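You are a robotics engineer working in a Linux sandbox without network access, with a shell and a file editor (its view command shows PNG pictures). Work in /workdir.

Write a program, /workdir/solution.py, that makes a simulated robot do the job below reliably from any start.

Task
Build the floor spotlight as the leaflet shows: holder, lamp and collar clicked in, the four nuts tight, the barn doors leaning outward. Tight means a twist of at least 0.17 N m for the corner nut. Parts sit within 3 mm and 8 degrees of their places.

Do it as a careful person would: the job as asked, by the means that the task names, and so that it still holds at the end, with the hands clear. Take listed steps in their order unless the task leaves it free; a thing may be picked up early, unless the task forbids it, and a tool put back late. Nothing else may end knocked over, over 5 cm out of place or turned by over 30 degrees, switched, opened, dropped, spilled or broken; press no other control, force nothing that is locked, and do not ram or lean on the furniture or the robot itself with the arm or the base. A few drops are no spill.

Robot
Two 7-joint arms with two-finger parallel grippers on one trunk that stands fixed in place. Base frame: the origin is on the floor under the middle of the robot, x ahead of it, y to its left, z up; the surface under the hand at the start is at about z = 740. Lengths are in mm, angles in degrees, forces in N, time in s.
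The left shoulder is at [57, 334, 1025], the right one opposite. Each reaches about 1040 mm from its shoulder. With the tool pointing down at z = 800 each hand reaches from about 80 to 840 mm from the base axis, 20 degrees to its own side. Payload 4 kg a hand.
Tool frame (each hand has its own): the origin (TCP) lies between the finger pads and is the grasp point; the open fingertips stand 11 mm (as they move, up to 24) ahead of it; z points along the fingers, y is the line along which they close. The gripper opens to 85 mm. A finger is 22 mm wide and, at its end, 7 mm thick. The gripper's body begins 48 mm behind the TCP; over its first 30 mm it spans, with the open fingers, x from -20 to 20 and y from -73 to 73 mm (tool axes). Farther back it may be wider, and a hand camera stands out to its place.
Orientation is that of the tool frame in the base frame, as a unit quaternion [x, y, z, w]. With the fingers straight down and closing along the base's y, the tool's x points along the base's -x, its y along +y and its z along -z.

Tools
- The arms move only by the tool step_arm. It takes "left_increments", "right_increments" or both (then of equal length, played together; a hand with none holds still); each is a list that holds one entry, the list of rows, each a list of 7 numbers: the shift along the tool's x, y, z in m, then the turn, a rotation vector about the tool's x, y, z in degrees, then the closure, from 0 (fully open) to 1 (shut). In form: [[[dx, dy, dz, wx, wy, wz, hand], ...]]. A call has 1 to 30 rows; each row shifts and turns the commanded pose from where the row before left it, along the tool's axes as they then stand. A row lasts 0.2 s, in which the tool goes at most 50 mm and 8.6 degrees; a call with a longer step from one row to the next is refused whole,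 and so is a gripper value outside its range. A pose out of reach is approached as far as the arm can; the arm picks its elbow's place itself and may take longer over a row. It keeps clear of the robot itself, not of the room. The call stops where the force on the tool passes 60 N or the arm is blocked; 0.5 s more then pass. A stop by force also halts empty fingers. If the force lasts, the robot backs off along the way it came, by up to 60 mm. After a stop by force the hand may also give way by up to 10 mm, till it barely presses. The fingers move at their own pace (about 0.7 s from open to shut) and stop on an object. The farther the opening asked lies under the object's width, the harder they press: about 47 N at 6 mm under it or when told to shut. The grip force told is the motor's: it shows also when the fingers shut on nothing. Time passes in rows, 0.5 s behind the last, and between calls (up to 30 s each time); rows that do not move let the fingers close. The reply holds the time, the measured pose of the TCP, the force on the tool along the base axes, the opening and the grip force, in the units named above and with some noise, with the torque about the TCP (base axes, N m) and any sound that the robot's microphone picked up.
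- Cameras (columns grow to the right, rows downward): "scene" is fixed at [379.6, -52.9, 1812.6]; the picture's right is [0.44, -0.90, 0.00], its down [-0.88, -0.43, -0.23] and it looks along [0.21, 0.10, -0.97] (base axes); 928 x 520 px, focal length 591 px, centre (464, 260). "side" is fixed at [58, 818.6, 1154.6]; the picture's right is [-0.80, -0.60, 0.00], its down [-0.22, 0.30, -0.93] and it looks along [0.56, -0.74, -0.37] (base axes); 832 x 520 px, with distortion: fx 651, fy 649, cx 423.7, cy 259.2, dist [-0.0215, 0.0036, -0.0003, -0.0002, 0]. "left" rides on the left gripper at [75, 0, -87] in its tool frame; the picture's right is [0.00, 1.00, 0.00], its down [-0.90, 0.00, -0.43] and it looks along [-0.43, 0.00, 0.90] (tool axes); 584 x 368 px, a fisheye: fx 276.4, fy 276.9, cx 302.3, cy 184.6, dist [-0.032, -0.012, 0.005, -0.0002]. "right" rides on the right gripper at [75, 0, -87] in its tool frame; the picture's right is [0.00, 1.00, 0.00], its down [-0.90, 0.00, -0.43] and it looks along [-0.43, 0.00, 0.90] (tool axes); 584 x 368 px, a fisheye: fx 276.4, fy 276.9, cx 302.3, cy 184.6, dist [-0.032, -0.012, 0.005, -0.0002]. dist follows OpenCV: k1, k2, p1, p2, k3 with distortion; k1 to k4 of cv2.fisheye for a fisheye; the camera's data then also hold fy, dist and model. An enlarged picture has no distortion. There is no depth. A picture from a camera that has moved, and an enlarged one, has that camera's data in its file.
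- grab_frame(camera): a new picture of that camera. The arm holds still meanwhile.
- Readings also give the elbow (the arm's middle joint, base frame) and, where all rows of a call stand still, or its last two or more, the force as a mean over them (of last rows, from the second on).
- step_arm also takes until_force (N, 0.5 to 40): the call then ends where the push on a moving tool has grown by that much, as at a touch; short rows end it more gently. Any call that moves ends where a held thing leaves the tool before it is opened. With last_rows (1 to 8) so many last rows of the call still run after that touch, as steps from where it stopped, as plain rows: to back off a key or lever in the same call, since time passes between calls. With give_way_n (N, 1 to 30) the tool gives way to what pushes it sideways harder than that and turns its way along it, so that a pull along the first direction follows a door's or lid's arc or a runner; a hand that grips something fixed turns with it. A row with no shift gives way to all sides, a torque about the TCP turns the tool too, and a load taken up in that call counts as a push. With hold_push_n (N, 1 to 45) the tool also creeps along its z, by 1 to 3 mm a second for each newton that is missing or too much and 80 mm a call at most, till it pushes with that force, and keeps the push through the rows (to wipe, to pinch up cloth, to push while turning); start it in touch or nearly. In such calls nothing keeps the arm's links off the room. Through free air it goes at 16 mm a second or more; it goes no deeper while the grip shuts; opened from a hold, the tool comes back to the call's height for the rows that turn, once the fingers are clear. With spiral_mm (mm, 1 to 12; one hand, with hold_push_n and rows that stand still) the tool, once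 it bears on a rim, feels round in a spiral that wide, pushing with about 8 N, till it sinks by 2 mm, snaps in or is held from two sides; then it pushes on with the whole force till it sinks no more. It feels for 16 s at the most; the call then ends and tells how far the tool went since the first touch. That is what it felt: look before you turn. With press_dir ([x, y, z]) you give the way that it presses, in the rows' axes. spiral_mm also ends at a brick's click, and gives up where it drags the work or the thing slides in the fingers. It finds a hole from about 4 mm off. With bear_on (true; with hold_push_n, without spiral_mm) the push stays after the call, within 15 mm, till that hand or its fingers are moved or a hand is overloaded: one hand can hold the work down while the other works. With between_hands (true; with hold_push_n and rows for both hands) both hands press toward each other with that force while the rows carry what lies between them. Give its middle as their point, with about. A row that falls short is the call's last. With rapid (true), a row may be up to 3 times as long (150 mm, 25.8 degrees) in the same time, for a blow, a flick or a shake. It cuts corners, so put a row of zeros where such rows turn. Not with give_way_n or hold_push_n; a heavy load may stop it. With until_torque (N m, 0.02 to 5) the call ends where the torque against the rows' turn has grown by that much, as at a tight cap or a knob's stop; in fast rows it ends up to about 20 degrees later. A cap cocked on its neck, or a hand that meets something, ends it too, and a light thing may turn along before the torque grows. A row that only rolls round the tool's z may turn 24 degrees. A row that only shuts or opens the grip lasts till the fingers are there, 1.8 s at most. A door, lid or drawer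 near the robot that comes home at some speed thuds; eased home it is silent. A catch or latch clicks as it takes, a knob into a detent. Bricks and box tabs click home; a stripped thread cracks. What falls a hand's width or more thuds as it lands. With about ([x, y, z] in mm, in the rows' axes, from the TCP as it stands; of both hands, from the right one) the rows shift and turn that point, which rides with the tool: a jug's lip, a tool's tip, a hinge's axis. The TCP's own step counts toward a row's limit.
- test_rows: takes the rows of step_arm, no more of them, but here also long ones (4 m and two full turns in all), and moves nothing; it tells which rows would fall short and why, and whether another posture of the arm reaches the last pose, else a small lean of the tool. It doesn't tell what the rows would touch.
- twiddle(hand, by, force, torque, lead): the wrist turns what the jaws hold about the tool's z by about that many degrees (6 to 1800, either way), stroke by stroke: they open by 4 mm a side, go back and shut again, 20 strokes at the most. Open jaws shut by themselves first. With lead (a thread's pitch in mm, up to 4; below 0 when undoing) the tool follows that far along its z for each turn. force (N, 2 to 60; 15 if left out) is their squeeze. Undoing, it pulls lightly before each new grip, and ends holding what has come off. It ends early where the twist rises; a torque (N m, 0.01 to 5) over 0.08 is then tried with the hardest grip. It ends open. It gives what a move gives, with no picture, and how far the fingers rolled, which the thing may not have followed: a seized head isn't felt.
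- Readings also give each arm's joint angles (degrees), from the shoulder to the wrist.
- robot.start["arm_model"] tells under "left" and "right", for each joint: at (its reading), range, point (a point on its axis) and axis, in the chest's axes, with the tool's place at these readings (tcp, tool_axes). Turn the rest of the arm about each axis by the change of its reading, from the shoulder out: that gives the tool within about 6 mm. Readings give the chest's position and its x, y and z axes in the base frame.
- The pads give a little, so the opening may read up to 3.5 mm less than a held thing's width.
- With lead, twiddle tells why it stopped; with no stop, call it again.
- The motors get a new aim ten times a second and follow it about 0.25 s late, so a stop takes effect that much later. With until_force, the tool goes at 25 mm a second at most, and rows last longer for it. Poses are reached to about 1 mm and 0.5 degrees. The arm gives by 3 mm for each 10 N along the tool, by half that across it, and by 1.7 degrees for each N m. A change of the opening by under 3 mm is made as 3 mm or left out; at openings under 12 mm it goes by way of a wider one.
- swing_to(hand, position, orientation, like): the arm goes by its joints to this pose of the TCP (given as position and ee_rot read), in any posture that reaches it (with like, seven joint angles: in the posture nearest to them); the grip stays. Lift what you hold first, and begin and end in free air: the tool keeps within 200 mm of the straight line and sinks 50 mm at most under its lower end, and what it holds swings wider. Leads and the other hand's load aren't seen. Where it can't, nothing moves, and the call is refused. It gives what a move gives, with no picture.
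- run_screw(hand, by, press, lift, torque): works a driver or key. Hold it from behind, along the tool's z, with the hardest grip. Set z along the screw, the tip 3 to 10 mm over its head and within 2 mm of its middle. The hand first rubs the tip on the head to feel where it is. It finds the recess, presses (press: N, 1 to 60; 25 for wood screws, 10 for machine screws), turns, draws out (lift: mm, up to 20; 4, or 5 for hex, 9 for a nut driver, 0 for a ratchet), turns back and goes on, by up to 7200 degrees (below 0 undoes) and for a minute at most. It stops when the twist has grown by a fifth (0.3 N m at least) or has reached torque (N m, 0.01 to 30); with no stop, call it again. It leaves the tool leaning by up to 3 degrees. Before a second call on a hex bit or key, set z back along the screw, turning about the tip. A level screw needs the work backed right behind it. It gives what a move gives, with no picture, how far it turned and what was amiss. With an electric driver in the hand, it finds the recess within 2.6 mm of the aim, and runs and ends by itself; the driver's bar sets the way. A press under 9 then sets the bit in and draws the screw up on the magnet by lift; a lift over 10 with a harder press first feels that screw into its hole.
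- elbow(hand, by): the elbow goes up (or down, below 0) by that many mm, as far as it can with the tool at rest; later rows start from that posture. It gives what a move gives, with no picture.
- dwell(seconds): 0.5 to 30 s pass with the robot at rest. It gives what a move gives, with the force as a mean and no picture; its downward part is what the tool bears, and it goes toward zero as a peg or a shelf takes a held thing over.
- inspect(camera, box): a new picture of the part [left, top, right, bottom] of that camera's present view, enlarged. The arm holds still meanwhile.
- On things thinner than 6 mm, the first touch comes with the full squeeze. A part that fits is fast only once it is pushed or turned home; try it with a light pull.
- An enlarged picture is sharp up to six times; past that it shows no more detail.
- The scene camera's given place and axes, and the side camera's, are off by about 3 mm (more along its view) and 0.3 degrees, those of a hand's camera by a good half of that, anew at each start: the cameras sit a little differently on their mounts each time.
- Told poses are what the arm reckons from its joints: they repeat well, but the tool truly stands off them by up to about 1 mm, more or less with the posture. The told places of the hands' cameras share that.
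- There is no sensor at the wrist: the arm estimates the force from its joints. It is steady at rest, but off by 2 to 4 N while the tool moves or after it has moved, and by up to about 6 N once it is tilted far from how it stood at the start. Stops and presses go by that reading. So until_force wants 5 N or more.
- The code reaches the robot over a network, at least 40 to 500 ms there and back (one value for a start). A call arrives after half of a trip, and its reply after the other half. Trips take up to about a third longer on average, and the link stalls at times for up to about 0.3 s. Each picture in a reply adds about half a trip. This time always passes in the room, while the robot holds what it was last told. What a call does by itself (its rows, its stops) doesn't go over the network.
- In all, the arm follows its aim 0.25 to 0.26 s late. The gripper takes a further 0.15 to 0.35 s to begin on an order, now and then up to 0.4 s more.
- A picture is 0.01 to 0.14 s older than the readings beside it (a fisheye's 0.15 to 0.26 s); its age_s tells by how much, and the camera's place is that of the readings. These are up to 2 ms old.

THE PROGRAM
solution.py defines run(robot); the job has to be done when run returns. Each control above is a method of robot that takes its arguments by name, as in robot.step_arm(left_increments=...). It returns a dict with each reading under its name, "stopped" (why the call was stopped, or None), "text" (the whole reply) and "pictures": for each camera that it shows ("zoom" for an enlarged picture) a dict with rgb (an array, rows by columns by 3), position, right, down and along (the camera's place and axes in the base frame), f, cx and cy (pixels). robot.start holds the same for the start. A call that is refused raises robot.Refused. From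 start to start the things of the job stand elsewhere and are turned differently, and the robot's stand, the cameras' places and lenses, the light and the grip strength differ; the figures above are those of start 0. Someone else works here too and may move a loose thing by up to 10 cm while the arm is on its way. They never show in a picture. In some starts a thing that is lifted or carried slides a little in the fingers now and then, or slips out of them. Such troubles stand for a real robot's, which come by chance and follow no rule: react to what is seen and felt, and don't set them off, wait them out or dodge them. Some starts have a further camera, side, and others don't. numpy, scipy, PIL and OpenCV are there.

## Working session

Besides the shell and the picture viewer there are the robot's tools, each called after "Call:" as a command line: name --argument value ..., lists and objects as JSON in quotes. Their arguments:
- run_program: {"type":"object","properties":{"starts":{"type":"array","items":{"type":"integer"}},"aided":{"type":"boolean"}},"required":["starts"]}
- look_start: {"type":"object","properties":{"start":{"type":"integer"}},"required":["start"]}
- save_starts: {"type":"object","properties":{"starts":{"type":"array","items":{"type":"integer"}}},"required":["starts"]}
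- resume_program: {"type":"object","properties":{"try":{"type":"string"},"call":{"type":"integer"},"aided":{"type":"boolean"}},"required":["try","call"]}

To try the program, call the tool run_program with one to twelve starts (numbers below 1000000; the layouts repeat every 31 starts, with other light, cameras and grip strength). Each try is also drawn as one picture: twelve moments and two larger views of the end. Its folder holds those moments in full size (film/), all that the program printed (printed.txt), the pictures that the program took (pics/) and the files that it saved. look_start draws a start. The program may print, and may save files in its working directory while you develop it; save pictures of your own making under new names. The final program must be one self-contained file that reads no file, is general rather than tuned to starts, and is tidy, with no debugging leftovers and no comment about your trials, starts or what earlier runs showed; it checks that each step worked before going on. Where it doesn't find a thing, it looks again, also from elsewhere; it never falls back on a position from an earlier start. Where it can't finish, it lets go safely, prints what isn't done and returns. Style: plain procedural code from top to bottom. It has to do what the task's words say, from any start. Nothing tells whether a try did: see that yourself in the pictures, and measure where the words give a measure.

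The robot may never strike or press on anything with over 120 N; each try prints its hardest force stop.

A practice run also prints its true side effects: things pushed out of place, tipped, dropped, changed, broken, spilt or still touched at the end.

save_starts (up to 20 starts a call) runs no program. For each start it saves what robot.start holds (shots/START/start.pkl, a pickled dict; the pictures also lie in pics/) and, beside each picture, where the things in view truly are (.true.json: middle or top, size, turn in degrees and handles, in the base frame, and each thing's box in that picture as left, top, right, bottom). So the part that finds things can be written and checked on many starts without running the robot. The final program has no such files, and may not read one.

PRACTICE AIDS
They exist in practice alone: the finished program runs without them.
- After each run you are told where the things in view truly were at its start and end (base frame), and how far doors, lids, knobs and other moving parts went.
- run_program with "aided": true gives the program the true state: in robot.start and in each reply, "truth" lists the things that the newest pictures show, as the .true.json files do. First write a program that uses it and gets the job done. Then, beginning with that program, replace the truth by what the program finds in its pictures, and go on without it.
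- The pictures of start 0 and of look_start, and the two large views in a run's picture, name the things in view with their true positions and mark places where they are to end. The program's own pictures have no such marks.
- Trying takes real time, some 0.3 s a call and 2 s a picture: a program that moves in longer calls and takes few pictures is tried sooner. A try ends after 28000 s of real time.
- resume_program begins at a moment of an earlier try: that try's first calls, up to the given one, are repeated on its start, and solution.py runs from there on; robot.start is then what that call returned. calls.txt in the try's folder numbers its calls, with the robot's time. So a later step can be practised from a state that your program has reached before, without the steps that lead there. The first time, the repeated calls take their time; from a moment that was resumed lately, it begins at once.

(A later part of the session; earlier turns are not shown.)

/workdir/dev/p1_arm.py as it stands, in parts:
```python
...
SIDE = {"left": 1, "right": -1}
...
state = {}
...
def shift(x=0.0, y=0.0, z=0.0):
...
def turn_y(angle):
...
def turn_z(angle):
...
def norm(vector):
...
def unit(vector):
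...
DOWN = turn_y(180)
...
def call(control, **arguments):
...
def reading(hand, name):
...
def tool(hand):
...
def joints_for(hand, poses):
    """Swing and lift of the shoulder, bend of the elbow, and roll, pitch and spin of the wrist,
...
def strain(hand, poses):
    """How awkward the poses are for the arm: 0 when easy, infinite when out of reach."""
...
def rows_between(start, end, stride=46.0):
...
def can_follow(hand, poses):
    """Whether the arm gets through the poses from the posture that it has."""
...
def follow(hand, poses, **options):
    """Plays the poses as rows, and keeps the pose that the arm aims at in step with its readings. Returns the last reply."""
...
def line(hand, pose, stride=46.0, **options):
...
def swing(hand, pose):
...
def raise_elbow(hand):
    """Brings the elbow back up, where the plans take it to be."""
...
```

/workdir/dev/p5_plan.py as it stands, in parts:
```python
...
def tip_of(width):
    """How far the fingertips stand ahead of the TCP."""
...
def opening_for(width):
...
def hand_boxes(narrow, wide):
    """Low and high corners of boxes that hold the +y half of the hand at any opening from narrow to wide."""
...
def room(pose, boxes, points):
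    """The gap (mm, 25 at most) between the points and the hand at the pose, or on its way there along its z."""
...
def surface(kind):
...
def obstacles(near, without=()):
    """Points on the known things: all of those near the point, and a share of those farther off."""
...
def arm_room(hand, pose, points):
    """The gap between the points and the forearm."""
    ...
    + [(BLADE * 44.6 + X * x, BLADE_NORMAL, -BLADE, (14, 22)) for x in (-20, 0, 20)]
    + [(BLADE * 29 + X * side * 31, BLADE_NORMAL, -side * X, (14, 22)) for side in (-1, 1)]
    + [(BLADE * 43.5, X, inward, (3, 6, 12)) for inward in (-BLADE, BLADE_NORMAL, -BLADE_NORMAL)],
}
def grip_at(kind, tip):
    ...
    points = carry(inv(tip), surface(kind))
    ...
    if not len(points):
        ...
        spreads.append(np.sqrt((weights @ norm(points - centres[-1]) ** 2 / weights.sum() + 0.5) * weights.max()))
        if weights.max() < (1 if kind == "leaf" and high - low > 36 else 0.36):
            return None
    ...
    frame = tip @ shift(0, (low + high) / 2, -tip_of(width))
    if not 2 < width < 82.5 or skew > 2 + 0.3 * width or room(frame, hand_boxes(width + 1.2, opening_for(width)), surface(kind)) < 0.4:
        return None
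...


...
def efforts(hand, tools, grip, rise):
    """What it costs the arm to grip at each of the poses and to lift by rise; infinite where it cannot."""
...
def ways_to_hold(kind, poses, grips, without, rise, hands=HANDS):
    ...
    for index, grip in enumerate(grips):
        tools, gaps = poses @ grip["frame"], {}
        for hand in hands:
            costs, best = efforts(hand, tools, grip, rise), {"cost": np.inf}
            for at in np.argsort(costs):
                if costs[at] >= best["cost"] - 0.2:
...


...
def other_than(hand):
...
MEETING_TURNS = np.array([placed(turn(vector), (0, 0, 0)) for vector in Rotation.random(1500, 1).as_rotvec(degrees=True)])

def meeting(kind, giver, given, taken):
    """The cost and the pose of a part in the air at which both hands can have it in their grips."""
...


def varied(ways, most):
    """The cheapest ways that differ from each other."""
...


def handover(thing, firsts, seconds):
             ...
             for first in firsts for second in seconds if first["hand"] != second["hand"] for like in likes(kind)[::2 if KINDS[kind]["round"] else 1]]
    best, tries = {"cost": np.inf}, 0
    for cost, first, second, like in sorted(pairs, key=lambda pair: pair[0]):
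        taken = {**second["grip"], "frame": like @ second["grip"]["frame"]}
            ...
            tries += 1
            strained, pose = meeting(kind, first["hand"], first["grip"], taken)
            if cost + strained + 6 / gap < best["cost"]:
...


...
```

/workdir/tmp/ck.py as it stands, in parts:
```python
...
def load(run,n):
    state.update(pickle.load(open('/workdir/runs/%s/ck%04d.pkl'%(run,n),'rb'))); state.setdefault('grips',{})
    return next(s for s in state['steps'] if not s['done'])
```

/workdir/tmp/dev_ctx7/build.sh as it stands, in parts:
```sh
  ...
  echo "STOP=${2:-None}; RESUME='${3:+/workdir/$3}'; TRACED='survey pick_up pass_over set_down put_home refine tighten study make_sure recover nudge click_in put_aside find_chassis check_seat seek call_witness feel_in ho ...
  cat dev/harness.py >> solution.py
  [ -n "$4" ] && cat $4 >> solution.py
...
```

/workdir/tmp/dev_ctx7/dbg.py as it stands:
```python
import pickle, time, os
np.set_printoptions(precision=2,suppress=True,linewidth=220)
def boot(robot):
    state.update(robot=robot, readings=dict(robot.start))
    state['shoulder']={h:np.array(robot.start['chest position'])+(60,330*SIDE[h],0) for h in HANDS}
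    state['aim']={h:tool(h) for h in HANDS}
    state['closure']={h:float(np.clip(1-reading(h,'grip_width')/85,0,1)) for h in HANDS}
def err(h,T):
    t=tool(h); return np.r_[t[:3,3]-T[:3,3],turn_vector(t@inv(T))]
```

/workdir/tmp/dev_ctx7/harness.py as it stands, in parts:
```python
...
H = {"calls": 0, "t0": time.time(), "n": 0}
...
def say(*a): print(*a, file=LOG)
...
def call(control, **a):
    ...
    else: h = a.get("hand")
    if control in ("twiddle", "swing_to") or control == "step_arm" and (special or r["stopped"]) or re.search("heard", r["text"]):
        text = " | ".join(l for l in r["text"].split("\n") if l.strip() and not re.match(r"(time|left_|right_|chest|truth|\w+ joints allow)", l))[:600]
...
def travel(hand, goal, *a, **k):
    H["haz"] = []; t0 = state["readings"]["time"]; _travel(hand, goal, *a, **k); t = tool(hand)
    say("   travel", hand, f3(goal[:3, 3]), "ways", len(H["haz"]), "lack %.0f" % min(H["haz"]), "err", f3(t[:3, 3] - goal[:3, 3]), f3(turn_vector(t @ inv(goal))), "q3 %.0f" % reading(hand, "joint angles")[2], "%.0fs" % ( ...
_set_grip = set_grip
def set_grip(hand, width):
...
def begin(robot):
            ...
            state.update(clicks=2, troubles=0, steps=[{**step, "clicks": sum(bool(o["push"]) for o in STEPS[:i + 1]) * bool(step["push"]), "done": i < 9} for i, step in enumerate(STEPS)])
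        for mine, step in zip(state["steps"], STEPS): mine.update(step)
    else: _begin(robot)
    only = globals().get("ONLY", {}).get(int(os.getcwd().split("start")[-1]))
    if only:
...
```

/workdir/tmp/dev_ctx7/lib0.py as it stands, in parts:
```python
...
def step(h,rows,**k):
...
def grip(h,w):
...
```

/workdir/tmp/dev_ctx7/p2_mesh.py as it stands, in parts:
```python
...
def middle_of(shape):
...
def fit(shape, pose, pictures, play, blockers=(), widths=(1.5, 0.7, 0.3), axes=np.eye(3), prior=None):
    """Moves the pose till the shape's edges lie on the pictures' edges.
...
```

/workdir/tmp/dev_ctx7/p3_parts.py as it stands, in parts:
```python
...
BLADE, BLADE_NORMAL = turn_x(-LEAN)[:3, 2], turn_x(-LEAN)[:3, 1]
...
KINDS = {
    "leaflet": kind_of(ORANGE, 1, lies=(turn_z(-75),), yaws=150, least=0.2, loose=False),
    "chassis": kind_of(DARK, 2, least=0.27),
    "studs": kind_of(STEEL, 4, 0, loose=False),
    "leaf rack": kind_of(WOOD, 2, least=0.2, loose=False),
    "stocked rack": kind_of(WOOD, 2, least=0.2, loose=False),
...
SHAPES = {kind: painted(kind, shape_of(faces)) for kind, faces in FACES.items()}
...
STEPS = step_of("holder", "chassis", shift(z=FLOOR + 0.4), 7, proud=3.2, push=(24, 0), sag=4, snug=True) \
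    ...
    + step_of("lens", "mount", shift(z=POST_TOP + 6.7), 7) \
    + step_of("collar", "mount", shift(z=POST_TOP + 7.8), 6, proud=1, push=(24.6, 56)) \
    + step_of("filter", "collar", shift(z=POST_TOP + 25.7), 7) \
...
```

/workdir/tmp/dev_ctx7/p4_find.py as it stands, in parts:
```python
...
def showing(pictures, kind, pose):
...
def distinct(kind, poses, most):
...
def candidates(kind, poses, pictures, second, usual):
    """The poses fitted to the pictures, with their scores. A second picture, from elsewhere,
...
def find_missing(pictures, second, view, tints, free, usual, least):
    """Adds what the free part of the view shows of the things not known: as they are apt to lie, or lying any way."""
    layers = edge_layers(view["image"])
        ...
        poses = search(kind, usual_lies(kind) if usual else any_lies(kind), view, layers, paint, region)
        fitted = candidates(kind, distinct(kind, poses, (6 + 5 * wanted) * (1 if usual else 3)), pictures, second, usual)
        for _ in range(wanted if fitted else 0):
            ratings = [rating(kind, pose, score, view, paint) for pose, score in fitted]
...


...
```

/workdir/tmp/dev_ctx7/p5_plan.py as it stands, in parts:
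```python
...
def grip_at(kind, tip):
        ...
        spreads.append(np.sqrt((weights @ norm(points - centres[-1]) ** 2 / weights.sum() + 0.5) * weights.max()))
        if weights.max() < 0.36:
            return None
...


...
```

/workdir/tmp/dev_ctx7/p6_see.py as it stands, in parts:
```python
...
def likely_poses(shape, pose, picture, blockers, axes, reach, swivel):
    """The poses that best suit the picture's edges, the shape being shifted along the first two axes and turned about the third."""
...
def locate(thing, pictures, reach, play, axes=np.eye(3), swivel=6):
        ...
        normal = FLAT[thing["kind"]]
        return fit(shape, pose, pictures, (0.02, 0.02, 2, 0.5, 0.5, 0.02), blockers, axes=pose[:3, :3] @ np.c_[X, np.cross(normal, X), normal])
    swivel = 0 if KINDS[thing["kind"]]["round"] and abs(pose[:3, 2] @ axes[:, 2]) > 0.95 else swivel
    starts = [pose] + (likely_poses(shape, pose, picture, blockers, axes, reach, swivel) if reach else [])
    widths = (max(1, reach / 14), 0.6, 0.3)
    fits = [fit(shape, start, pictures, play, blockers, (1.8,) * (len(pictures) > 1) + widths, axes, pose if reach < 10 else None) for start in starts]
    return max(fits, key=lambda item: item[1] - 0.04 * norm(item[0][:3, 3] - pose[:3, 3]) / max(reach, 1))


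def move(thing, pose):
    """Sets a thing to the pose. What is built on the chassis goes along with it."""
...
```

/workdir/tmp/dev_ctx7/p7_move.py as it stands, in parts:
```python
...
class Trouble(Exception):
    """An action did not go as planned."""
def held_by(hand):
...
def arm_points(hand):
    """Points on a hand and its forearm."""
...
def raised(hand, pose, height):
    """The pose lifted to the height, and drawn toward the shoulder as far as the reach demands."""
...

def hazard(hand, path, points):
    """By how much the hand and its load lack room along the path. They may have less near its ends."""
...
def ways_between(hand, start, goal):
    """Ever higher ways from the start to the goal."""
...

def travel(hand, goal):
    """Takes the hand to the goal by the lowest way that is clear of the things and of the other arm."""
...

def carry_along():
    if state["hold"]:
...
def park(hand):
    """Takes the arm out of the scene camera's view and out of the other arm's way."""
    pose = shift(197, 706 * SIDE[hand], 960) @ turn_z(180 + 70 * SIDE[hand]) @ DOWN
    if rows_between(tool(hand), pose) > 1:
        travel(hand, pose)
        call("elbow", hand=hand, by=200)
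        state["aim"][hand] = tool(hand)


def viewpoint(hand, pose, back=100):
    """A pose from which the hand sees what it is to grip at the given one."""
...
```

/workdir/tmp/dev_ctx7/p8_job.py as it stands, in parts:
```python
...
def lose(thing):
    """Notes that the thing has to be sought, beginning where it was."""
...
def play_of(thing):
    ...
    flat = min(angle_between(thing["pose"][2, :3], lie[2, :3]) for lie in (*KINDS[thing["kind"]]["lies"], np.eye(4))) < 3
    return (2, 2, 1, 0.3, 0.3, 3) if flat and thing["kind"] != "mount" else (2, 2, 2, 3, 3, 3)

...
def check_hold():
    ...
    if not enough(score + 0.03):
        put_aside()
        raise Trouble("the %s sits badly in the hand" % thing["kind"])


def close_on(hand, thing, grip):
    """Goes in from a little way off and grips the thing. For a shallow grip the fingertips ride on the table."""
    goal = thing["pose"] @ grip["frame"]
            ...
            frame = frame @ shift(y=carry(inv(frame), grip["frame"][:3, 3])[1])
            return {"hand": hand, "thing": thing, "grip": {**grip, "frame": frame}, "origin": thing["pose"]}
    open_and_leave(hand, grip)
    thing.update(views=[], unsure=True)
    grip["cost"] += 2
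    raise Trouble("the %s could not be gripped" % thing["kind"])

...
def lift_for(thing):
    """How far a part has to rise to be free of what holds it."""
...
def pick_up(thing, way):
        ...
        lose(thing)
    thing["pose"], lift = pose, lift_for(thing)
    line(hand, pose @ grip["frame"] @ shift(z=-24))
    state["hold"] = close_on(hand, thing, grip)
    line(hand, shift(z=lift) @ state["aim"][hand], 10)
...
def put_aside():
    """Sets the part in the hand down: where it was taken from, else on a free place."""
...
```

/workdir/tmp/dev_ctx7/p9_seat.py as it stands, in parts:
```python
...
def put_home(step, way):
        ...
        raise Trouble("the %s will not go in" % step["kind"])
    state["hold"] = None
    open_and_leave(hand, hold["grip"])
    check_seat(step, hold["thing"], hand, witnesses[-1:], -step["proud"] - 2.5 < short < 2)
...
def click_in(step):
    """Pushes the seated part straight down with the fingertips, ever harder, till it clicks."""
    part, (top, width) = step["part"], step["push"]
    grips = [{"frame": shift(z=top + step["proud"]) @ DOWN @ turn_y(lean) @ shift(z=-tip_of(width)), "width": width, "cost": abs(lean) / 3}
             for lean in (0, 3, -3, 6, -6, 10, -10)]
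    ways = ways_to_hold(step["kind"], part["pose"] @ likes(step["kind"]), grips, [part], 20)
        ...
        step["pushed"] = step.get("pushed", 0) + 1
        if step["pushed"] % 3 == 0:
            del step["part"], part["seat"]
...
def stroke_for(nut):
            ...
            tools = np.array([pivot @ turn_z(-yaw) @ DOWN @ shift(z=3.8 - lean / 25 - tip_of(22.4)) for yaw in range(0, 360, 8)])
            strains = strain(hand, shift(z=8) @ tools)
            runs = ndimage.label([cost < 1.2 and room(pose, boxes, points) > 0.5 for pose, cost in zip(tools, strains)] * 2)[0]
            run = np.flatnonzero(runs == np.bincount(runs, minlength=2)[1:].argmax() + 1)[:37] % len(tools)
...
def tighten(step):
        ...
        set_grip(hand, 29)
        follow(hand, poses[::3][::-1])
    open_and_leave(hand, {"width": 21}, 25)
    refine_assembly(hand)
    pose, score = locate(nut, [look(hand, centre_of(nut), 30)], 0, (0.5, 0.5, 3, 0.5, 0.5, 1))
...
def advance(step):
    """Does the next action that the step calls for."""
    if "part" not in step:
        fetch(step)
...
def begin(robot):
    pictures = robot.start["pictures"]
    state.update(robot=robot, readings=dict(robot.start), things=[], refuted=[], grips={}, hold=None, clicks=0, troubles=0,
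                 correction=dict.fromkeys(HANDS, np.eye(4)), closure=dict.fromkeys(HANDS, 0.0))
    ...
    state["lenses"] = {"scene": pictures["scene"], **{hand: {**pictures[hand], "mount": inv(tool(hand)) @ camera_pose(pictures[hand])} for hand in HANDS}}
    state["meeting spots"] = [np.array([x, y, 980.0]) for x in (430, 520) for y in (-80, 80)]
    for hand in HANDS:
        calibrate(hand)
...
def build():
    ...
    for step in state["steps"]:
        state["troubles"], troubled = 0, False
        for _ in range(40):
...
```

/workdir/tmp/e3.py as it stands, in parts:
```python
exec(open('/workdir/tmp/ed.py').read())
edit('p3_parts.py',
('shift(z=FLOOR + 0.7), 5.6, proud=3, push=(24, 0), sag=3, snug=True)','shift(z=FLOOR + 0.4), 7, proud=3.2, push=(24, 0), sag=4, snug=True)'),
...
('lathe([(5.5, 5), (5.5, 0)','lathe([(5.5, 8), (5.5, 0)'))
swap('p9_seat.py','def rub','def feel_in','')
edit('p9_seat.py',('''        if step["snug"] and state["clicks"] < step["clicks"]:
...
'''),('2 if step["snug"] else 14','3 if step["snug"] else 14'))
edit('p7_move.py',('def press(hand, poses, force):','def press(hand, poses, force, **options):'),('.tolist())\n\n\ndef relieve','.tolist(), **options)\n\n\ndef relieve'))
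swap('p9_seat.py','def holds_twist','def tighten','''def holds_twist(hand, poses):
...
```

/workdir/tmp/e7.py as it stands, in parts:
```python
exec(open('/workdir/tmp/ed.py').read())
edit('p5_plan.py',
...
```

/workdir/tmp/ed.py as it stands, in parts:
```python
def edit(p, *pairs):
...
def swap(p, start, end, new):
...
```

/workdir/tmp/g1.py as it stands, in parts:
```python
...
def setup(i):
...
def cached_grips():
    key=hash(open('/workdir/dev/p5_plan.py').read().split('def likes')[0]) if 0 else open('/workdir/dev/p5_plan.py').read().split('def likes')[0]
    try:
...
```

```bash
cd /workdir && cat > tmp/e1.py <<'EOF'
exec(open('/workdir/tmp/ed.py').read())
swap('p7_move.py','def travel(hand, goal):','def carry_along','''def way_to(hand, goal):
    """The lowest way to the goal that is clear of the things and of the other arm."""
    start, without = state["aim"][hand], [state["hold"]["thing"]] if held_by(hand) else []
    points = np.float32(np.vstack([obstacles(start[:3, 3], without), obstacles(goal[:3, 3], without), arm_points(other_than(hand))]))
    least, best = np.inf, None
    for path in ways_between(hand, start, goal):
        lack = hazard(hand, [start] + path, points)
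        if lack < least - 4:
            least, best = lack, path
        if least < 4:
            break
    return best


def go_along(hand, path):
    """Follows the path, if the arm can do so from the posture that it has. Tells whether it can."""
    if not can_follow(hand, path):
        return False
    if follow(hand, path)["stopped"]:
        raise Trouble("the arm was stopped on its way")
    return True


def travel(hand, goal):
    """Takes the hand to the goal. Where the arm needs another posture for that, it takes it high above the table."""
    if held_by(hand):
        state["hold"]["came from"] = tool(hand)[:3, 3]
    if not go_along(hand, way_to(hand, goal)):
        first, last = (aloft(hand, pose) for pose in (state["aim"][hand], goal))
        go_along(hand, way_to(hand, first)) or line(hand, first, 30)
        swing(hand, last)
        go_along(hand, way_to(hand, goal))
    if rows_between(tool(hand), goal, 15) > 1:
        raise Trouble("the arm does not get there")
    raise_elbow(hand)
    if rows_between(tool(hand), goal, 2) > 1:
        line(hand, goal)
    carry_along()


''')
edit('p7_move.py',('''def hazard(hand''','''def aloft(hand, pose):
    """The pose lifted well above all that stands on the table, or as high as the arm can."""
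    return next((high for height in (1100, 1050, 1000) if (high := raised(hand, pose, height)) is not None), pose)


def hazard(hand'''),
('''        travel(hand, pose)
        call("elbow", hand=hand, by=200)
        state["aim"][hand] = tool(hand)
''','''        travel(hand, pose)
        if reading(hand, "joint angles")[5] < 0:
            swing(hand, pose)
        call("elbow", hand=hand, by=200)
        state["aim"][hand] = tool(hand)
'''),
('''out of the other arm's way."""''','''out of the other arm's way, its elbow up and its wrist bent down."""'''))
edit('p9_seat.py',
('''            strains = strain(hand, shift(z=8) @ tools)
''','''            strains = strain(hand, shift(z=8) @ tools) + (np.abs(joints_for(hand, tools)[:, 5]) > 135)
'''),
('''        follow(hand, poses[::3][::-1])
''','''        follow(hand, poses[::3][::-1])
        raise_elbow(hand)
'''),
('''shift(z=top + step["proud"]) @ DOWN @ turn_y(lean) @ shift(z=-tip_of(width)), "width": width, "cost": abs(lean) / 3}
             for lean''','''shift(z=top + step["proud"]) @ turn_z(45) @ DOWN @ turn_y(lean) @ shift(z=-tip_of(width)),
              "width": width, "cost": abs(lean) / 3} for lean'''),
('''        if step["pushed"] % 3 == 0:''','''        if step["pushed"] % 3 == 0 and not step["done"]:'''),
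('''    """Does the next action that the step calls for."""
    if "part" not in step:''','''    """Does the next action that the step calls for. A part that has sprung out of its catch is clicked in again first."""
    sprung = [other for other in state["steps"] if other["done"] and state["clicks"] < other["clicks"]]
    if sprung and not step["push"] and not state["hold"]:
        click_in(sprung[-1])
    elif "part" not in step:'''),
('''        state["hold"] = None
        lose(hold["thing"])''','''        state["hold"], back = None, hold["came from"] - tool(hold["hand"])[:3, 3]
        lose(hold["thing"], hold["origin"], unit(back) * min(norm(back), 70) * (hold["grip"]["width"] <= 0.9))'''),
('''things=[], refuted=[], grips={}''','''things=[], refuted=[], haunts=[], failed=[], grips={}'''),
('''    state["meeting spots"] = [np.array([x, y, 980.0]) for x in (430, 520) for y in (-80, 80)]
''',''),
('''        state["troubles"], troubled = 0, False''','''        state["troubles"], state["failed"], troubled = 0, [], False'''))
EOF
python3 tmp/e1.py; grep -n "lose(\|forget(" dev/p*.py
```

```text
dev/p8_job.py:9:def forget(thing):
dev/p8_job.py:13:def lose(thing):
dev/p8_job.py:15:    forget(thing)
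dev/p8_job.py:50:    forget(thing)
dev/p8_job.py:54:        lose(thing)
dev/p8_job.py:115:        lose(thing)
dev/p8_job.py:216:        lose(thing)
dev/p9_seat.py:138:            lose(thing)
dev/p9_seat.py:328:        lose(hold["thing"], hold["origin"], unit(back) * min(norm(back), 70) * (hold["grip"]["width"] <= 0.9))
```

```bash
cd /workdir && cat > tmp/e2.py <<'EOF'
exec(open('/workdir/tmp/ed.py').read())
edit('p9_seat.py',
('''            put_aside()
        state["hold"], back = None, hold["came from"] - tool(hold["hand"])[:3, 3]
        lose(hold["thing"], hold["origin"], unit(back) * min(norm(back), 70) * (hold["grip"]["width"] <= 0.9))''',
'''            put_aside()
        else:
            back = hold["came from"] - tool(hold["hand"])[:3, 3]
            move(hold["thing"], shift(*unit(back) * min(norm(back), 70)) @ hold["thing"]["pose"])
        state["hold"] = None
        lose(hold["thing"])'''))
edit('p8_job.py',
('''def forget(thing):
''','''def forget(thing):
    state["haunts"].append((thing["kind"], thing["pose"]))
'''),
('''"grip": {**grip, "frame": frame}, "origin": thing["pose"]}''','''"grip": {**grip, "frame": frame}, "origin": thing["pose"], "came from": goal[:3, 3]}'''),
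('''    grip["cost"] += 2
''','''    state["failed"] += [grip["frame"], grip["frame"] @ turn_z(180)]
'''),
('''    thing["pose"], lift = pose, lift_for(thing)
''','''    thing["pose"], lift = pose, lift_for(thing)
    state["haunts"].append((thing["kind"], pose))
'''),
('''    return (2, 2, 1, 0.3, 0.3, 3) if flat and thing["kind"] != "mount" else (2, 2, 2, 3, 3, 3)''',
'''    if not KINDS[thing["kind"]]["loose"]:
        return 2, 2, 0.1, 0.1, 0.1, 3
    return (2, 2, 1, 0.3, 0.3, 3) if flat and thing["kind"] != "mount" else (2, 2, 2, 3, 3, 3)'''))
edit('p3_parts.py',('push=(24.6, 56)','push=(24.6, 74)'))
edit('p6_see.py',('''        return fit(shape, pose, pictures, (0.02, 0.02, 2, 0.5, 0.5, 0.02), blockers, axes=pose[:3, :3] @ np.c_[X, np.cross(normal, X), normal])
    swivel = 0 if KINDS[thing["kind"]]["round"] and abs(pose[:3, 2] @ axes[:, 2]) > 0.95 else swivel
    starts = [pose] + (likely_poses(shape, pose, picture, blockers, axes, reach, swivel) if reach else [])
    widths = (max(1, reach / 14), 0.6, 0.3)
    fits = [fit(shape, start, pictures, play, blockers, (1.8,) * (len(pictures) > 1) + widths, axes, pose if reach < 10 else None) for start in starts]
''','''        fits = [fit(shape, pose @ shift(*normal * off), pictures, (0.02, 0.02, 2, 0.5, 0.5, 0.02), blockers,
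                    axes=pose[:3, :3] @ np.c_[X, np.cross(normal, X), normal]) for off in np.arange(-4.5, 5, 1.5) if abs(off) <= reach]
    else:
        swivel = 0 if KINDS[thing["kind"]]["round"] and abs(pose[:3, 2] @ axes[:, 2]) > 0.95 else swivel
        starts = [pose] + (likely_poses(shape, pose, picture, blockers, axes, reach, swivel) if reach else [])
        widths = (1.8,) * (len(pictures) > 1) + (max(1, reach / 14), 0.6, 0.3)
        fits = [fit(shape, start, pictures, play, blockers, widths, axes, pose if reach < 10 else None) for start in starts]
'''))
edit('p4_find.py',('''        fitted = candidates(kind, distinct(kind, poses, (6 + 5 * wanted) * (1 if usual else 3)), pictures, second, usual)
''','''        poses = distinct(kind, poses, (6 + 5 * wanted) * (1 if usual else 3))
        if second and usual:
            poses += [pose for other, pose in state["haunts"][-6:] if other == kind and showing(pictures, kind, pose)]
        fitted = candidates(kind, poses, pictures, second, usual)
'''),
('''as they are apt to lie, or lying any way."""''','''as they are apt to lie or have lain, or lying any way."""'''))
swap('p5_plan.py','def meeting(kind','def varied','''def meeting_spots():
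    """Places in the air between the arms, well within the table's edges and away from the chassis, each with a cost."""
    spots, kept = np.array([(x, y) for x in range(420, 700, 20) for y in range(-300, 301, 20)], float), []
    inside = np.array([cv2.pointPolygonTest(state["table"], tuple(spot), True) for spot in spots])
    costs = norm(spots - (470, 0)) / 150 + np.maximum(130 - inside, 0) / 25 + np.maximum(240 - norm(spots - state["chassis"]["pose"][:2, 3]), 0) / 60
    for at in np.argsort(costs):
        if len(kept) < 3 and (norm(spots[kept] - spots[at]) > 90).all():
            kept.append(at)
    return [(np.append(spots[at], height), costs[at] - costs.min() + extra) for at in kept for height, extra in ((900, 0), (990, 0.5))]


def meeting(kind, spots, giver, given, taken):
    """The cost and the pose of a part in the air at which both hands can have it in their grips."""
    taker, best = other_than(giver), (np.inf, None)
    for spot, extra, points in spots:
        if extra >= best[0]:
            continue
        poses = shift(*spot) @ MEETING_TURNS @ shift(*-middle_of(SHAPES[kind]))
        tools = {giver: poses @ given["frame"], taker: poses @ taken["frame"]}
        costs = extra + sum(np.maximum(strain(hand, tools[hand]), strain(hand, tools[hand] @ shift(z=-80)))
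                            + np.where(tools[hand][:, 2, 2] < 0.1, 0.5 * (1 + SIDE[hand] * tools[hand][:, 1, 2]), np.inf) for hand in HANDS)
        costs[tools["right"][:, 1, 2] - tools["left"][:, 1, 2] < 0.8] = np.inf
        for at in np.argsort(costs)[:6]:
            if costs[at] < best[0] and all(room(pose, hand_boxes(0, 85), points) > 20 and arm_room(hand, pose, points) > 20
                                           for hand in HANDS for pose in (tools[hand][at], tools[hand][at] @ shift(z=-80))):
                best = costs[at], poses[at]
    return best


''')
edit('p5_plan.py',
('''    best, tries = {"cost": np.inf}, 0
''','''    best, tries, spots = {"cost": np.inf}, 0, [(spot, extra, obstacles(spot, [thing])) for spot, extra in meeting_spots()]
'''),
('meeting(kind, first["hand"]','meeting(kind, spots, first["hand"]'),
('''        tools, gaps = poses @ grip["frame"], {}
        for hand in hands:
            costs, best = efforts(hand, tools, grip, rise), {"cost": np.inf}''','''        tools, gaps = poses @ grip["frame"], {}
        failures = sum(rows_between(grip["frame"], frame, 4) < 2 for frame in state["failed"])
        for hand in hands:
            costs, best = efforts(hand, tools, grip, rise) + 2 * failures, {"cost": np.inf}'''),
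('''        if weights.max() < (1 if kind == "leaf" and high - low > 36 else 0.36):''','''        if weights.max() < 0.36:'''),
('''    if not 2 < width < 82.5 or skew > 2 + 0.3 * width or room(frame, hand_boxes(width + 1.2, opening_for(width)), surface(kind)) < 0.4:''',
'''    widest, slant = (36, 0.3) if kind == "leaf" else (82.5, 0.17)
    if not 2 < width < widest or skew > 2 + slant * width or room(frame, hand_boxes(width + 1.2, opening_for(width)), surface(kind)) < 0.4:'''),
('''(14, 22)) for side in (-1, 1)]
    + [(BLADE * 43.5, X, inward, (3, 6, 12)) for inward in (-BLADE, BLADE_NORMAL, -BLADE_NORMAL)],''','''(14, 22)) for side in (-1, 1)],'''))
edit('harness.py',('''"q3 %.0f" % reading(hand, "joint angles")[2]''','''"q", reading(hand, "joint angles").round().astype(int)'''),
('''if control in ("twiddle", "swing_to") or''','''if control == "test_rows":
        if "every row is in reach" not in r["text"]: say("  !! test_rows", r["text"][:500].replace("\\n", " | "))
        return r
    if control == "elbow" and H.get("raising"): say("   elbow", h, r[h + "_joint angles"])
    if control in ("twiddle", "swing_to") or'''),
('''_set_grip = set_grip''','''_raise_elbow = raise_elbow
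def raise_elbow(hand):
    H["raising"] = 1; _raise_elbow(hand); H["raising"] = 0
_set_grip = set_grip'''),
('''        for mine, step in zip(state["steps"], STEPS): mine.update(step)''','''        for mine, step in zip(state["steps"], STEPS): mine.update(step)
        state.setdefault("haunts", []); state.setdefault("failed", [])
        if state["hold"]: state["hold"].setdefault("came from", tool(state["hold"]["hand"])[:3, 3])'''))
EOF
python3 tmp/e2.py && sed -i "s/    state\['meeting spots'\]=.*/    state['failed']=[]; state['haunts']=[]/" tmp/g1.py && sed -i "s/state.setdefault('grips',{})/state.setdefault('grips',{}); state.setdefault('failed',[]); state.setdefault('haunts',[])/" tmp/ck.py
export OMP_NUM_THREADS=1 OPENBLAS_NUM_THREADS=1; python3 tmp/a6.py | cut -c1-170
cat > tmp/a7.py <<'EOF'
__name__='x'
exec(open('/workdir/tmp/g1.py').read())
for i in range(31):
    setup(i); c=state['chassis']['pose'][:2,3]
    print(i,c.round(),' '.join('(%d,%d in%d d%d c%.1f)'%(*s[:2],cv2.pointPolygonTest(state['table'],tuple(s[:2]),True),norm(s[:2]-c),e) for s,e in meeting_spots()[::2]))
EOF
python3 tmp/a7.py
```

```text
{'holder': 176, 'reflector': 154, 'ring': 154, 'lens': 154, 'nut': 176, 'lamp': 472, 'louvred panel': 186, 'plain panel': 186, 'mount': 22, 'collar': 148, 'filter': 176, 
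leaf [ 0.    0.91 -0.41]
   -40 -20:12.6/30
   -30 -35:10.3/32
   -20 -35:10.3/32 0:6.1/31 48:9.4/31
   -10 -35:4.2/31 -20:4.5/31 0:2.8/31 20:3.0/31 35:3.2/31 48:4.0/31 58:4.4/31
   0 -45:2.1/30 -35:1.4/30 -30:1.9/30 -20:1.4/30 -17:1.5/30 -8:1.1/30 -6:1.8/30 0:1.3/30 8:1.3/30 17:1.4/30 20:1.2/30 30:1.5/30 35:1.2/30 45:1.5/30 48:1.3/30 58:1.4/30 60
   10 -35:4.0/31 -20:4.4/31 0:2.8/31 20:2.9/31 35:3.5/31 48:4.0/31 58:4.4/31
   20 -35:10.3/32 0:6.7/31 48:9.4/31
   30 -35:9.4/32
   40 -20:12.6/30
leaf [ 0.   -0.96  0.29]
   -10 -35:5.5/31 -20:6.5/31 0:3.9/31 48:7.9/31 58:6.3/31
   0 -37:1.8/30 -35:1.8/30 -24:1.8/30 -20:1.5/30 -15:1.3/30 -7:1.3/30 0:1.2/30 1:1.4/30 10:1.6/30 23:2.4/30 35:1.8/30 38:1.8/30 48:1.7/30 53:2.1/30 58:1.7/30
   10 -35:5.4/31 -20:6.5/31 0:3.9/31 48:7.9/31 58:6.3/31
lamp [0. 1. 0.]
   -90 -35:1.4/43 -20:1.3/43 0:1.2/43 20:1.3/43 35:1.4/43 48:1.4/43 58:1.4/43
   -80 -35:1.6/44 -20:1.6/44 0:1.6/44 20:1.6/44 35:1.6/44 48:1.6/44 58:1.6/44
   -70 -35:3.0/43 -20:3.0/43 0:2.7/40 20:2.8/40 35:3.0/43 48:3.0/40 58:3.0/43
   -60 -35:4.1/28 -20:4.1/28 0:5.9/28 35:3.4/40
   -40 0:3.1/16
   -30 -20:5.8/19 0:3.1/14 35:4.9/15
   -20 0:4.2/15 48:4.9/16
   -10 -35:3.4/16 -20:2.6/16 0:2.6/16 20:3.4/14 35:3.3/13 48:3.8/14 58:2.7/16
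   0 -35:0.7/15 -20:0.4/15 0:0.4/15 20:0.5/15 35:0.7/15 48:0.7/15 58:0.6/15
   10 -35:2.7/16 -20:2.4/16 0:2.5/16 20:3.5/14 35:3.3/13 48:3.7/14 58:2.5/16
   20 -20:5.1/18 0:4.7/18 20:5.3/14 48:6.3/16
   30 -20:5.8/19 0:3.0/15 20:5.2/18 35:6.5/15 58:5.4/18
   40 0:4.1/20
   60 -20:5.1/40 0:5.9/28
   70 -35:2.9/43 -20:2.9/43 0:2.4/40 20:2.8/40 35:2.9/43 48:3.0/43 58:2.9/43
   80 -35:1.6/44 -20:1.6/44 0:1.5/44 20:1.6/44 35:1.6/44 48:1.6/44 58:1.6/44
   90 -35:1.4/43 -20:1.3/43 0:1.2/43 20:1.3/43 35:1.4/43 48:1.4/43 58:1.4/43
0 [631. 108.] (600,-120 in131 d229 c0.0) (660,-200 in171 d309 c0.5) (500,300 in132 d232 c0.8)
1 [547. -49.] (600,180 in147 d235 c0.0) (480,-280 in135 d240 c0.3) (680,120 in238 d215 c0.5)
2 [625.  72.] (480,-120 in137 d240 c0.0) (560,-180 in224 d259 c0.5) (460,-220 in130 d335 c0.7)
3 [514. 356.] (660,100 in131 d294 c0.0) (680,200 in199 d227 c0.7) (680,0 in98 d392 c1.2)
4 [527. 261.] (520,20 in129 d241 c0.0) (560,-80 in141 d342 c0.4) (620,0 in220 d277 c0.6)
5 [713.  23.] (620,-200 in131 d241 c0.0) (620,240 in131 d235 c0.3) (620,-300 in131 d336 c0.6)
6 [617. 129.] (540,-100 in128 d241 c0.0) (640,-120 in228 d250 c0.5) (540,-200 in130 d338 c0.5)
7 [595. -31.] (520,200 in137 d242 c0.0) (620,220 in239 d252 c0.4) (500,300 in138 d344 c0.6)
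8 [699. 117.] (560,-80 in131 d241 c0.0) (580,-180 in144 d320 c0.6) (660,-120 in228 d240 c0.7)
9 [569. 183.] (500,-40 in138 d233 c0.0) (600,-60 in235 d245 c0.5) (520,-140 in147 d326 c0.6)
10 [610. 158.] (540,-80 in131 d248 c0.0) (640,-80 in231 d240 c0.5) (560,-180 in146 d341 c0.6)
11 [567. -61.] (500,180 in138 d250 c0.0) (600,180 in238 d243 c0.3) (500,280 in138 d347 c0.7)
12 [623. 112.] (480,-80 in140 d239 c0.0) (560,-140 in218 d259 c0.6) (460,20 in124 d187 c0.7)
13 [596. 255.] (600,20 in129 d234 c0.0) (620,-80 in127 d335 c0.3) (660,-180 in137 d439 c0.8)
14 [621.   0.] (540,220 in144 d234 c0.0) (560,-240 in131 d247 c0.1) (640,240 in245 d240 c0.3)
15 [549.  35.] (480,-200 in132 d245 c0.0) (580,-200 in232 d237 c0.2) (480,260 in130 d235 c0.5)
16 [442. 467.] (520,80 in131 d394 c0.0) (440,140 in148 d326 c0.3) (620,40 in141 d462 c0.4)
17 [631. 177.] (580,-60 in145 d242 c0.0) (600,-160 in142 d338 c0.5) (680,-60 in242 d241 c0.6)
18 [639. -31.] (580,200 in129 d238 c0.0) (560,-260 in148 d242 c0.3) (680,220 in227 d254 c0.5)
19 [690. -80.] (620,160 in136 d249 c0.0) (620,260 in134 d346 c0.5) (620,-300 in145 d230 c0.9)
20 [620. -95.] (520,120 in144 d237 c0.0) (620,140 in241 d234 c0.5) (500,20 in139 d166 c0.6)
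21 [701. -87.] (540,100 in136 d246 c0.0) (520,0 in120 d200 c0.5) (540,200 in131 d329 c0.6)
22 [663. -73.] (620,160 in140 d237 c0.0) (500,-260 in130 d247 c0.2) (640,260 in134 d334 c0.6)
23 [566.   4.] (500,-220 in132 d233 c0.0) (600,-240 in234 d246 c0.2) (580,240 in145 d235 c0.2)
24 [675. -50.] (620,180 in133 d236 c0.0) (560,-260 in141 d239 c0.2) (640,280 in138 d331 c0.6)
25 [582. -38.] (620,200 in146 d241 c0.0) (560,-280 in141 d242 c0.3) (680,-260 in215 d242 c0.6)
26 [619. 142.] (540,-80 in135 d236 c0.0) (640,-100 in234 d243 c0.5) (540,-180 in128 d331 c0.6)
27 [493. 208.] (520,-40 in146 d249 c0.0) (620,0 in252 d243 c0.6) (540,-140 in142 d351 c0.6)
28 [605.  35.] (440,-140 in132 d239 c0.0) (520,-200 in218 d249 c0.4) (460,-40 in142 d162 c0.6)
29 [ 575. -121.] (600,120 in127 d242 c0.0) (620,220 in133 d344 c0.5) (680,60 in215 d209 c0.7)
30 [600. 258.] (580,20 in129 d238 c0.0) (600,-80 in129 d337 c0.3) (680,0 in223 d269 c0.6)
```

```bash
cd /workdir && export OMP_NUM_THREADS=1 OPENBLAS_NUM_THREADS=1; (python3 tmp/g1.py $(seq 0 2 30) > tmp/g1a.out 2>&1 &) ; timeout 570 python3 tmp/g1.py $(seq 1 2 29) > tmp/g1b.out 2>&1; sort -n tmp/g1a.out tmp/g1b.out
```

```text
0 lamp:lR8/w15/g16/c8 ring:lR30/w56/g7/c6 leaf:lH8/w30/g25/c8 leaf:lH8/w30/g12/c8 leaf:rH8/w30/g6/c9 leaf:lH8/w30/g19/c8 26
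1 lamp:lR11/w44/g7/c10 ring:lR30/w56/g17/c6 leaf:lH8/w30/g25/c8 leaf:lH8/w30/g15/c9 leaf:lH20/w30/g18/c10 leaf:lH35/w32/g25/c18 36
2 lamp:lR0/w15/g25/c8 leaf:lH8/w30/g13/c9 leaf:lH0/w30/g4/c9 leaf:lH7/w30/g2/c10 leaf:lH20/w30/g3/c11 24
3 lamp:lR4/w19/g3/c15 leaf:lR8/w30/g25/c13 leaf:lR8/w30/g15/c13 leaf:lH0/w30/g25/c9 leaf:lH20/w30/g2/c11 34
4 lamp:lR0/w15/g16/c8 leaf:lH8/w30/g25/c8 leaf:lH8/w30/g25/c9 leaf:rH8/w30/g4/c9 leaf:lR30/w30/g1/c17 29
5 hold:lR30/w24/g25/c6 lamp:lR0/w15/g25/c9 ring:lR60/w56/g25/c9 louv:lD30/w3/g8/c5 leaf:rH8/w30/g25/c11 leaf:lH0/w30/g25/c9 leaf:NOPICK[597 362 752]t66 leaf:NOPICK[707 369 742]t73 20
6 lamp:lR0/w15/g25/c8 leaf:lH8/w30/g25/c8 leaf:lH20/w30/g4/c9 leaf:lH20/w30/g25/c10 leaf:lH20/w30/g7/c11 25
7 lamp:lD58/w16/g15/c8 leaf:lH8/w30/g25/c8 leaf:lH8/w30/g24/c10 leaf:lH18/w30/g23/c9 leaf:lH0/w30/g25/c8 25
8 lamp:lR24/w44/g2/c11 leaf:lH8/w30/g17/c9 leaf:rH0/w30/g9/c10 leaf:lH8/w30/g10/c9 leaf:lH8/w30/g25/c8 27
9 lamp:lR8/w15/g8/c9 leaf:lH8/w30/g25/c8 leaf:lH12/w30/g14/c9 leaf:rH20/w30/g11/c11 leaf:NONE[470 483 759]t65 33
10 lamp:lR15/w43/g20/c10 leaf:lH8/w30/g25/c8 leaf:rH0/w30/g22/c10 leaf:lH20/w30/g25/c11 leaf:lR17/w30/g1/c16 32
11 lamp:lR0/w15/g14/c9 leaf:lH8/w30/g25/c8 leaf:lH8/w30/g25/c9 leaf:lH0/w30/g19/c9 leaf:lH20/w31/g23/c13 28
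12 lamp:rR0/w15/g18/c9 filt:rR8/w58/g25/c6 leaf:lH8/w30/g25/c8 leaf:lH8/w30/g15/c9 leaf:rH4/w30/g24/c10 leaf:lH25/w30/g2/c10 27
13 lamp:lR0/w15/g15/c9 leaf:lH8/w30/g25/c8 leaf:lH8/w30/g25/c8 leaf:lH8/w30/g22/c11 leaf:lR20/w30/g25/c14 28
14 lamp:lR10/w43/g6/c10 leaf:lH8/w30/g24/c8 leaf:lH8/w30/g4/c9 leaf:lH9/w30/g3/c10 leaf:lR20/w30/g25/c14 30
15 lamp:lR20/w40/g4/c12 leaf:lH8/w30/g24/c8 leaf:lH8/w30/g15/c9 leaf:lH0/w30/g25/c9 leaf:rH0/w30/g25/c9 31
16 lamp:lR20/w15/g6/c9 ring:rH37/w56/g25/c9 leaf:lR8/w30/g25/c13 leaf:lR2/w30/g25/c13 leaf:lH0/w30/g12/c9 leaf:NOPICK[298 453 744]t114 27
17 lamp:lR0/w15/g12/c9 leaf:rH7/w30/g15/c9 leaf:lH8/w30/g25/c8 leaf:lR20/w30/g25/c14 25
18 hold:lR30/w24/g19/c6 lamp:lR0/w15/g25/c8 ring:lR45/w56/g25/c7 leaf:lH8/w30/g25/c8 leaf:lH8/w30/g25/c9 leaf:lH0/w30/g9/c10 leaf:rH20/w30/g5/c11 29
19 hold:lR30/w24/g8/c6 lamp:lR43/w43/g19/c10 leaf:rH8/w30/g14/c8 leaf:lH8/w30/g25/c8 leaf:rH35/w30/g17/c12 leaf:lH20/w31/g3/c12 30
20 lamp:rD58/w16/g14/c8 leaf:lH8/w30/g25/c8 leaf:lH8/w30/g16/c9 leaf:rH11/w30/g8/c9 leaf:NOPICK[604 179 744]t81 22
21 hold:lR30/w24/g25/c6 lamp:lH17/w13/g25/c9 leaf:lH8/w30/g20/c9 leaf:rH20/w31/g8/c15 leaf:lH8/w30/g25/c9 leaf:lR39/w30/g13/c15 30
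22 lamp:lR0/w15/g25/c8 filt:NOPICK[ 787 -113  752]t0 leaf:lH8/w30/g25/c8 leaf:lH17/w30/g5/c12 leaf:rR35/w31/g1/c21 leaf:NOPICK[639 211 758]t66 32
23 lamp:lR5/w43/g6/c9 leaf:lH8/w30/g16/c8 leaf:rH8/w30/g25/c8 leaf:lH35/w30/g25/c9 leaf:NOPICK[540 233 753]t52 24
24 lamp:lR0/w15/g17/c8 leaf:lH58/w30/g2/c11 leaf:lR20/w30/g25/c13 leaf:NOPICK[952 253 744]t114 leaf:NOPICK[669 291 745]t114 25
25 lamp:lR35/w15/g8/c10 leaf:lH8/w30/g25/c8 leaf:rH16/w30/g24/c9 leaf:lH48/w30/g6/c11 leaf:rH20/w30/g25/c11 27
26 lamp:lR0/w15/g25/c8 leaf:lH8/w30/g25/c8 leaf:lH22/w30/g10/c9 leaf:lH18/w30/g14/c10 leaf:lR20/w30/g25/c14 24
27 lamp:lR8/w15/g18/c8 leaf:lH8/w30/g25/c8 leaf:lH8/w30/g25/c8 leaf:lR9/w30/g11/c14 leaf:lR20/w30/g3/c15 29
28 lamp:lR10/w43/g15/c10 leaf:lH8/w30/g25/c8 leaf:lH8/w30/g25/c8 leaf:lH8/w30/g25/c9 leaf:lH8/w30/g22/c8 25
29 lamp:rD60/w15/g6/c7 leaf:lH8/w30/g20/c8 leaf:lH8/w30/g25/c9 leaf:rH8/w30/g11/c8 leaf:lH35/w30/g25/c10 22
```

```bash
cd /workdir && cat tmp/g3.py | head -40; python3 - <<'EOF'
import json,glob
for i in (5,9,16,20,22,23,24):
    f=glob.glob(f'/workdir/shots/{i}/pics/*scene*.true.json')[0]
    d=json.load(open(f)); d=d if isinstance(d,list) else d.get('things',d)
    print(i)
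    for x in d:
        if 'leaf' in x['name'] and 'leaflet' not in x['name'] or 'door' in x['name']: print('   ',{k:v for k,v in x.items() if k not in('box','handles')})
EOF
```

```text
import sys; argv=sys.argv[1:]; __name__='x'
exec(open('/workdir/tmp/g1.py').read())
def top(c,half=130,px=300,extra=(),label=''):
    im=np.full((px,px,3),90,np.uint8); s=px/2/half
    P=lambda p:np.int32(np.stack([px/2-(p[...,1]-c[1])*s,px/2-(p[...,0]-c[0])*s],-1).round())
    cv2.fillPoly(im,[P(state['table'])],(225,225,225))
    tris=[]
    for t in state['things']:
        sh=SHAPES[t['kind']]; T=carry(t['pose'],sh['triangles']); n=sh['facing']@t['pose'][:3,:3].T
        col=np.array((60,130,190) if not KINDS[t['kind']]['loose'] else (0,220,240) if t['kind']=='lamp' else (200,120,90) if t['kind']=='leaf' else (120,120,120))
        tris+=[(a[:,2].mean(),a,col*(0.55+0.3*b[2]+0.25*b[0])+min(a[:,2].mean()-740,30)*1.5) for a,b in zip(T,n) if b[2]>0]
    for z,a,col in sorted(tris,key=lambda x:x[0]): cv2.fillConvexPoly(im,P(a),col.clip(0,255).tolist())
    for k,pose,col in extra:
        for u in P(carry(pose,SHAPES[k]['points'])): cv2.circle(im,tuple(map(int,u)),0,col)
    for h in HANDS:
        d=state['shoulder'][h][:2]-c[:2]; cv2.line(im,tuple(map(int,P(c[:2]+unit(d)*90))),tuple(map(int,P(c[:2]+unit(d)*130))),(0,0,255),1)
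    cv2.putText(im,label+' '+' '.join('%d'%norm(state['shoulder'][h][:2]-c[:2]) for h in HANDS),(3,14),0,.5,(0,0,200),1)
    cv2.rectangle(im,(0,0),(px-1,px-1),(0,0,0)); return im
def sheet(ims,cols=6):
    ims=ims+[ims[0]*0]*(-len(ims)%cols); cv2.imwrite('/workdir/tmp/m.png',np.vstack([np.hstack(ims[i:i+cols]) for i in range(0,len(ims),cols)]))
import re
def cases():
    for l in open('/workdir/tmp/cases.txt'):
        i=int(l.split()[0])
        for k,w,c in re.findall(r'(lamp|leaf):(NOPICK|NONE)\[([^\]]*)\]',l):
            c=np.array(c.split(),float); upto(i,2 if k=='lamp' else 16)
            t=min(loose(k),key=lambda t:norm(centre_of(t)-c))
            if k=='leaf':
                for n,o in enumerate([o for o in loose(k) if o is not t][:3]): seat(STEPS[16+n],o)
            yield i,w,t,STEPS[2 if k=='lamp' else 19]
if argv==['draw']: sheet([top(centre_of(t),label='%d %s'%(i,w)) for i,w,t,step in cases()])
5
    {'name': 'barn door leaf', 'centre': [599.0, 363.0, 752.0], 'size': [68.0, 20.0, 56.0], 'yaw': 103.0, 'tilt': 67, 'foot_top_z': [718.0, 786.0]}
    {'name': 'barn door leaf', 'centre': [532.0, 235.0, 747.0], 'size': [68.0, 20.0, 56.0], 'yaw': 97.0, 'tilt': 106, 'foot_top_z': [729.0, 765.0]}
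    {'name': 'barn door leaf', 'centre': [755.0, 474.0, 744.0], 'size': [68.0, 20.0, 56.0], 'yaw': 1.0, 'tilt': 114, 'foot_top_z': [724.0, 765.0]}
    {'name': 'barn door leaf', 'centre': [708.0, 369.0, 743.0], 'size': [68.0, 20.0, 56.0], 'yaw': -72.0, 'tilt': 73, 'foot_top_z': [723.0, 762.0]}
9
    {'name': 'barn door leaf', 'centre': [399.0, 493.0, 755.0], 'size': [68.0, 20.0, 56.0], 'yaw': -175.0, 'tilt': 44, 'foot_top_z': [728.0, 783.0]}
    {'name': 'barn door leaf', 'centre': [431.0, 593.0, 744.0], 'size': [68.0, 20.0, 56.0], 'yaw': 84.0, 'tilt': 114, 'foot_top_z': [724.0, 765.0]}
    {'name': 'barn door leaf', 'centre': [329.0, 380.0, 744.0], 'size': [68.0, 20.0, 56.0], 'yaw': 2.0, 'tilt': 114, 'foot_top_z': [724.0, 765.0]}
    {'name': 'barn door leaf', 'centre': [470.0, 483.0, 759.0], 'size': [68.0, 20.0, 56.0], 'yaw': -87.0, 'tilt': 67, 'foot_top_z': [739.0, 779.0]}
16
    {'name': 'barn door leaf', 'centre': [72.0, 709.0, 744.0], 'size': [68.0, 20.0, 56.0], 'yaw': 54.0, 'tilt': 114, 'foot_top_z': [724.0, 765.0]}
    {'name': 'barn door leaf', 'centre': [296.0, 459.0, 744.0], 'size': [68.0, 20.0, 56.0], 'yaw': -47.0, 'tilt': 114, 'foot_top_z': [724.0, 765.0]}
    {'name': 'barn door leaf', 'centre': [343.0, 901.0, 744.0], 'size': [68.0, 20.0, 56.0], 'yaw': -103.0, 'tilt': 114, 'foot_top_z': [724.0, 765.0]}
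    {'name': 'barn door leaf', 'centre': [480.0, 628.0, 744.0], 'size': [68.0, 20.0, 56.0], 'yaw': -6.0, 'tilt': 114, 'foot_top_z': [724.0, 765.0]}
20
    {'name': 'barn door leaf', 'centre': [530.0, 355.0, 744.0], 'size': [68.0, 20.0, 56.0], 'yaw': 25.0, 'tilt': 114, 'foot_top_z': [724.0, 765.0]}
    {'name': 'barn door leaf', 'centre': [457.0, 18.0, 744.0], 'size': [68.0, 20.0, 56.0], 'yaw': -39.0, 'tilt': 114, 'foot_top_z': [724.0, 765.0]}
    {'name': 'barn door leaf', 'centre': [670.0, 88.0, 749.0], 'size': [68.0, 20.0, 56.0], 'yaw': 105.0, 'tilt': 104, 'foot_top_z': [727.0, 772.0]}
    {'name': 'barn door leaf', 'centre': [603.0, 179.0, 745.0], 'size': [68.0, 20.0, 56.0], 'yaw': 156.0, 'tilt': 79, 'foot_top_z': [730.0, 760.0]}
22
    {'name': 'barn door leaf', 'centre': [777.0, 188.0, 744.0], 'size': [68.0, 20.0, 56.0], 'yaw': -166.0, 'tilt': 114, 'foot_top_z': [724.0, 765.0]}
    {'name': 'barn door leaf', 'centre': [710.0, 383.0, 744.0], 'size': [68.0, 20.0, 56.0], 'yaw': 78.0, 'tilt': 114, 'foot_top_z': [724.0, 765.0]}
    {'name': 'barn door leaf', 'centre': [817.0, 35.0, 744.0], 'size': [68.0, 20.0, 56.0], 'yaw': 174.0, 'tilt': 114, 'foot_top_z': [724.0, 765.0]}
    {'name': 'barn door leaf', 'centre': [641.0, 210.0, 751.0], 'size': [68.0, 20.0, 56.0], 'yaw': 53.0, 'tilt': 67, 'foot_top_z': [718.0, 785.0]}
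23
    {'name': 'barn door leaf', 'centre': [443.0, 61.0, 744.0], 'size': [68.0, 20.0, 56.0], 'yaw': 79.0, 'tilt': 114, 'foot_top_z': [724.0, 765.0]}
    {'name': 'barn door leaf', 'centre': [539.0, 234.0, 753.0], 'size': [68.0, 20.0, 56.0], 'yaw': 161.0, 'tilt': 51, 'foot_top_z': [726.0, 781.0]}
    {'name': 'barn door leaf', 'centre': [844.0, 387.0, 744.0], 'size': [68.0, 20.0, 56.0], 'yaw': 150.0, 'tilt': 114, 'foot_top_z': [724.0, 765.0]}
    {'name': 'barn door leaf', 'centre': [746.0, 86.0, 744.0], 'size': [68.0, 20.0, 56.0], 'yaw': 91.0, 'tilt': 114, 'foot_top_z': [724.0, 765.0]}
24
    {'name': 'barn door leaf', 'centre': [663.0, 294.0, 744.0], 'size': [68.0, 20.0, 56.0], 'yaw': -139.0, 'tilt': 114, 'foot_top_z': [724.0, 765.0]}
    {'name': 'barn door leaf', 'centre': [810.0, -44.0, 744.0], 'size': [68.0, 20.0, 56.0], 'yaw': 16.0, 'tilt': 114, 'foot_top_z': [724.0, 765.0]}
    {'name': 'barn door leaf', 'centre': [944.0, 257.0, 744.0], 'size': [68.0, 20.0, 56.0], 'yaw': 175.0, 'tilt': 114, 'foot_top_z': [724.0, 765.0]}
    {'name': 'barn door leaf', 'centre': [837.0, 366.0, 744.0], 'size': [68.0, 20.0, 56.0], 'yaw': -72.0, 'tilt': 114, 'foot_top_z': [724.0, 765.0]}
```

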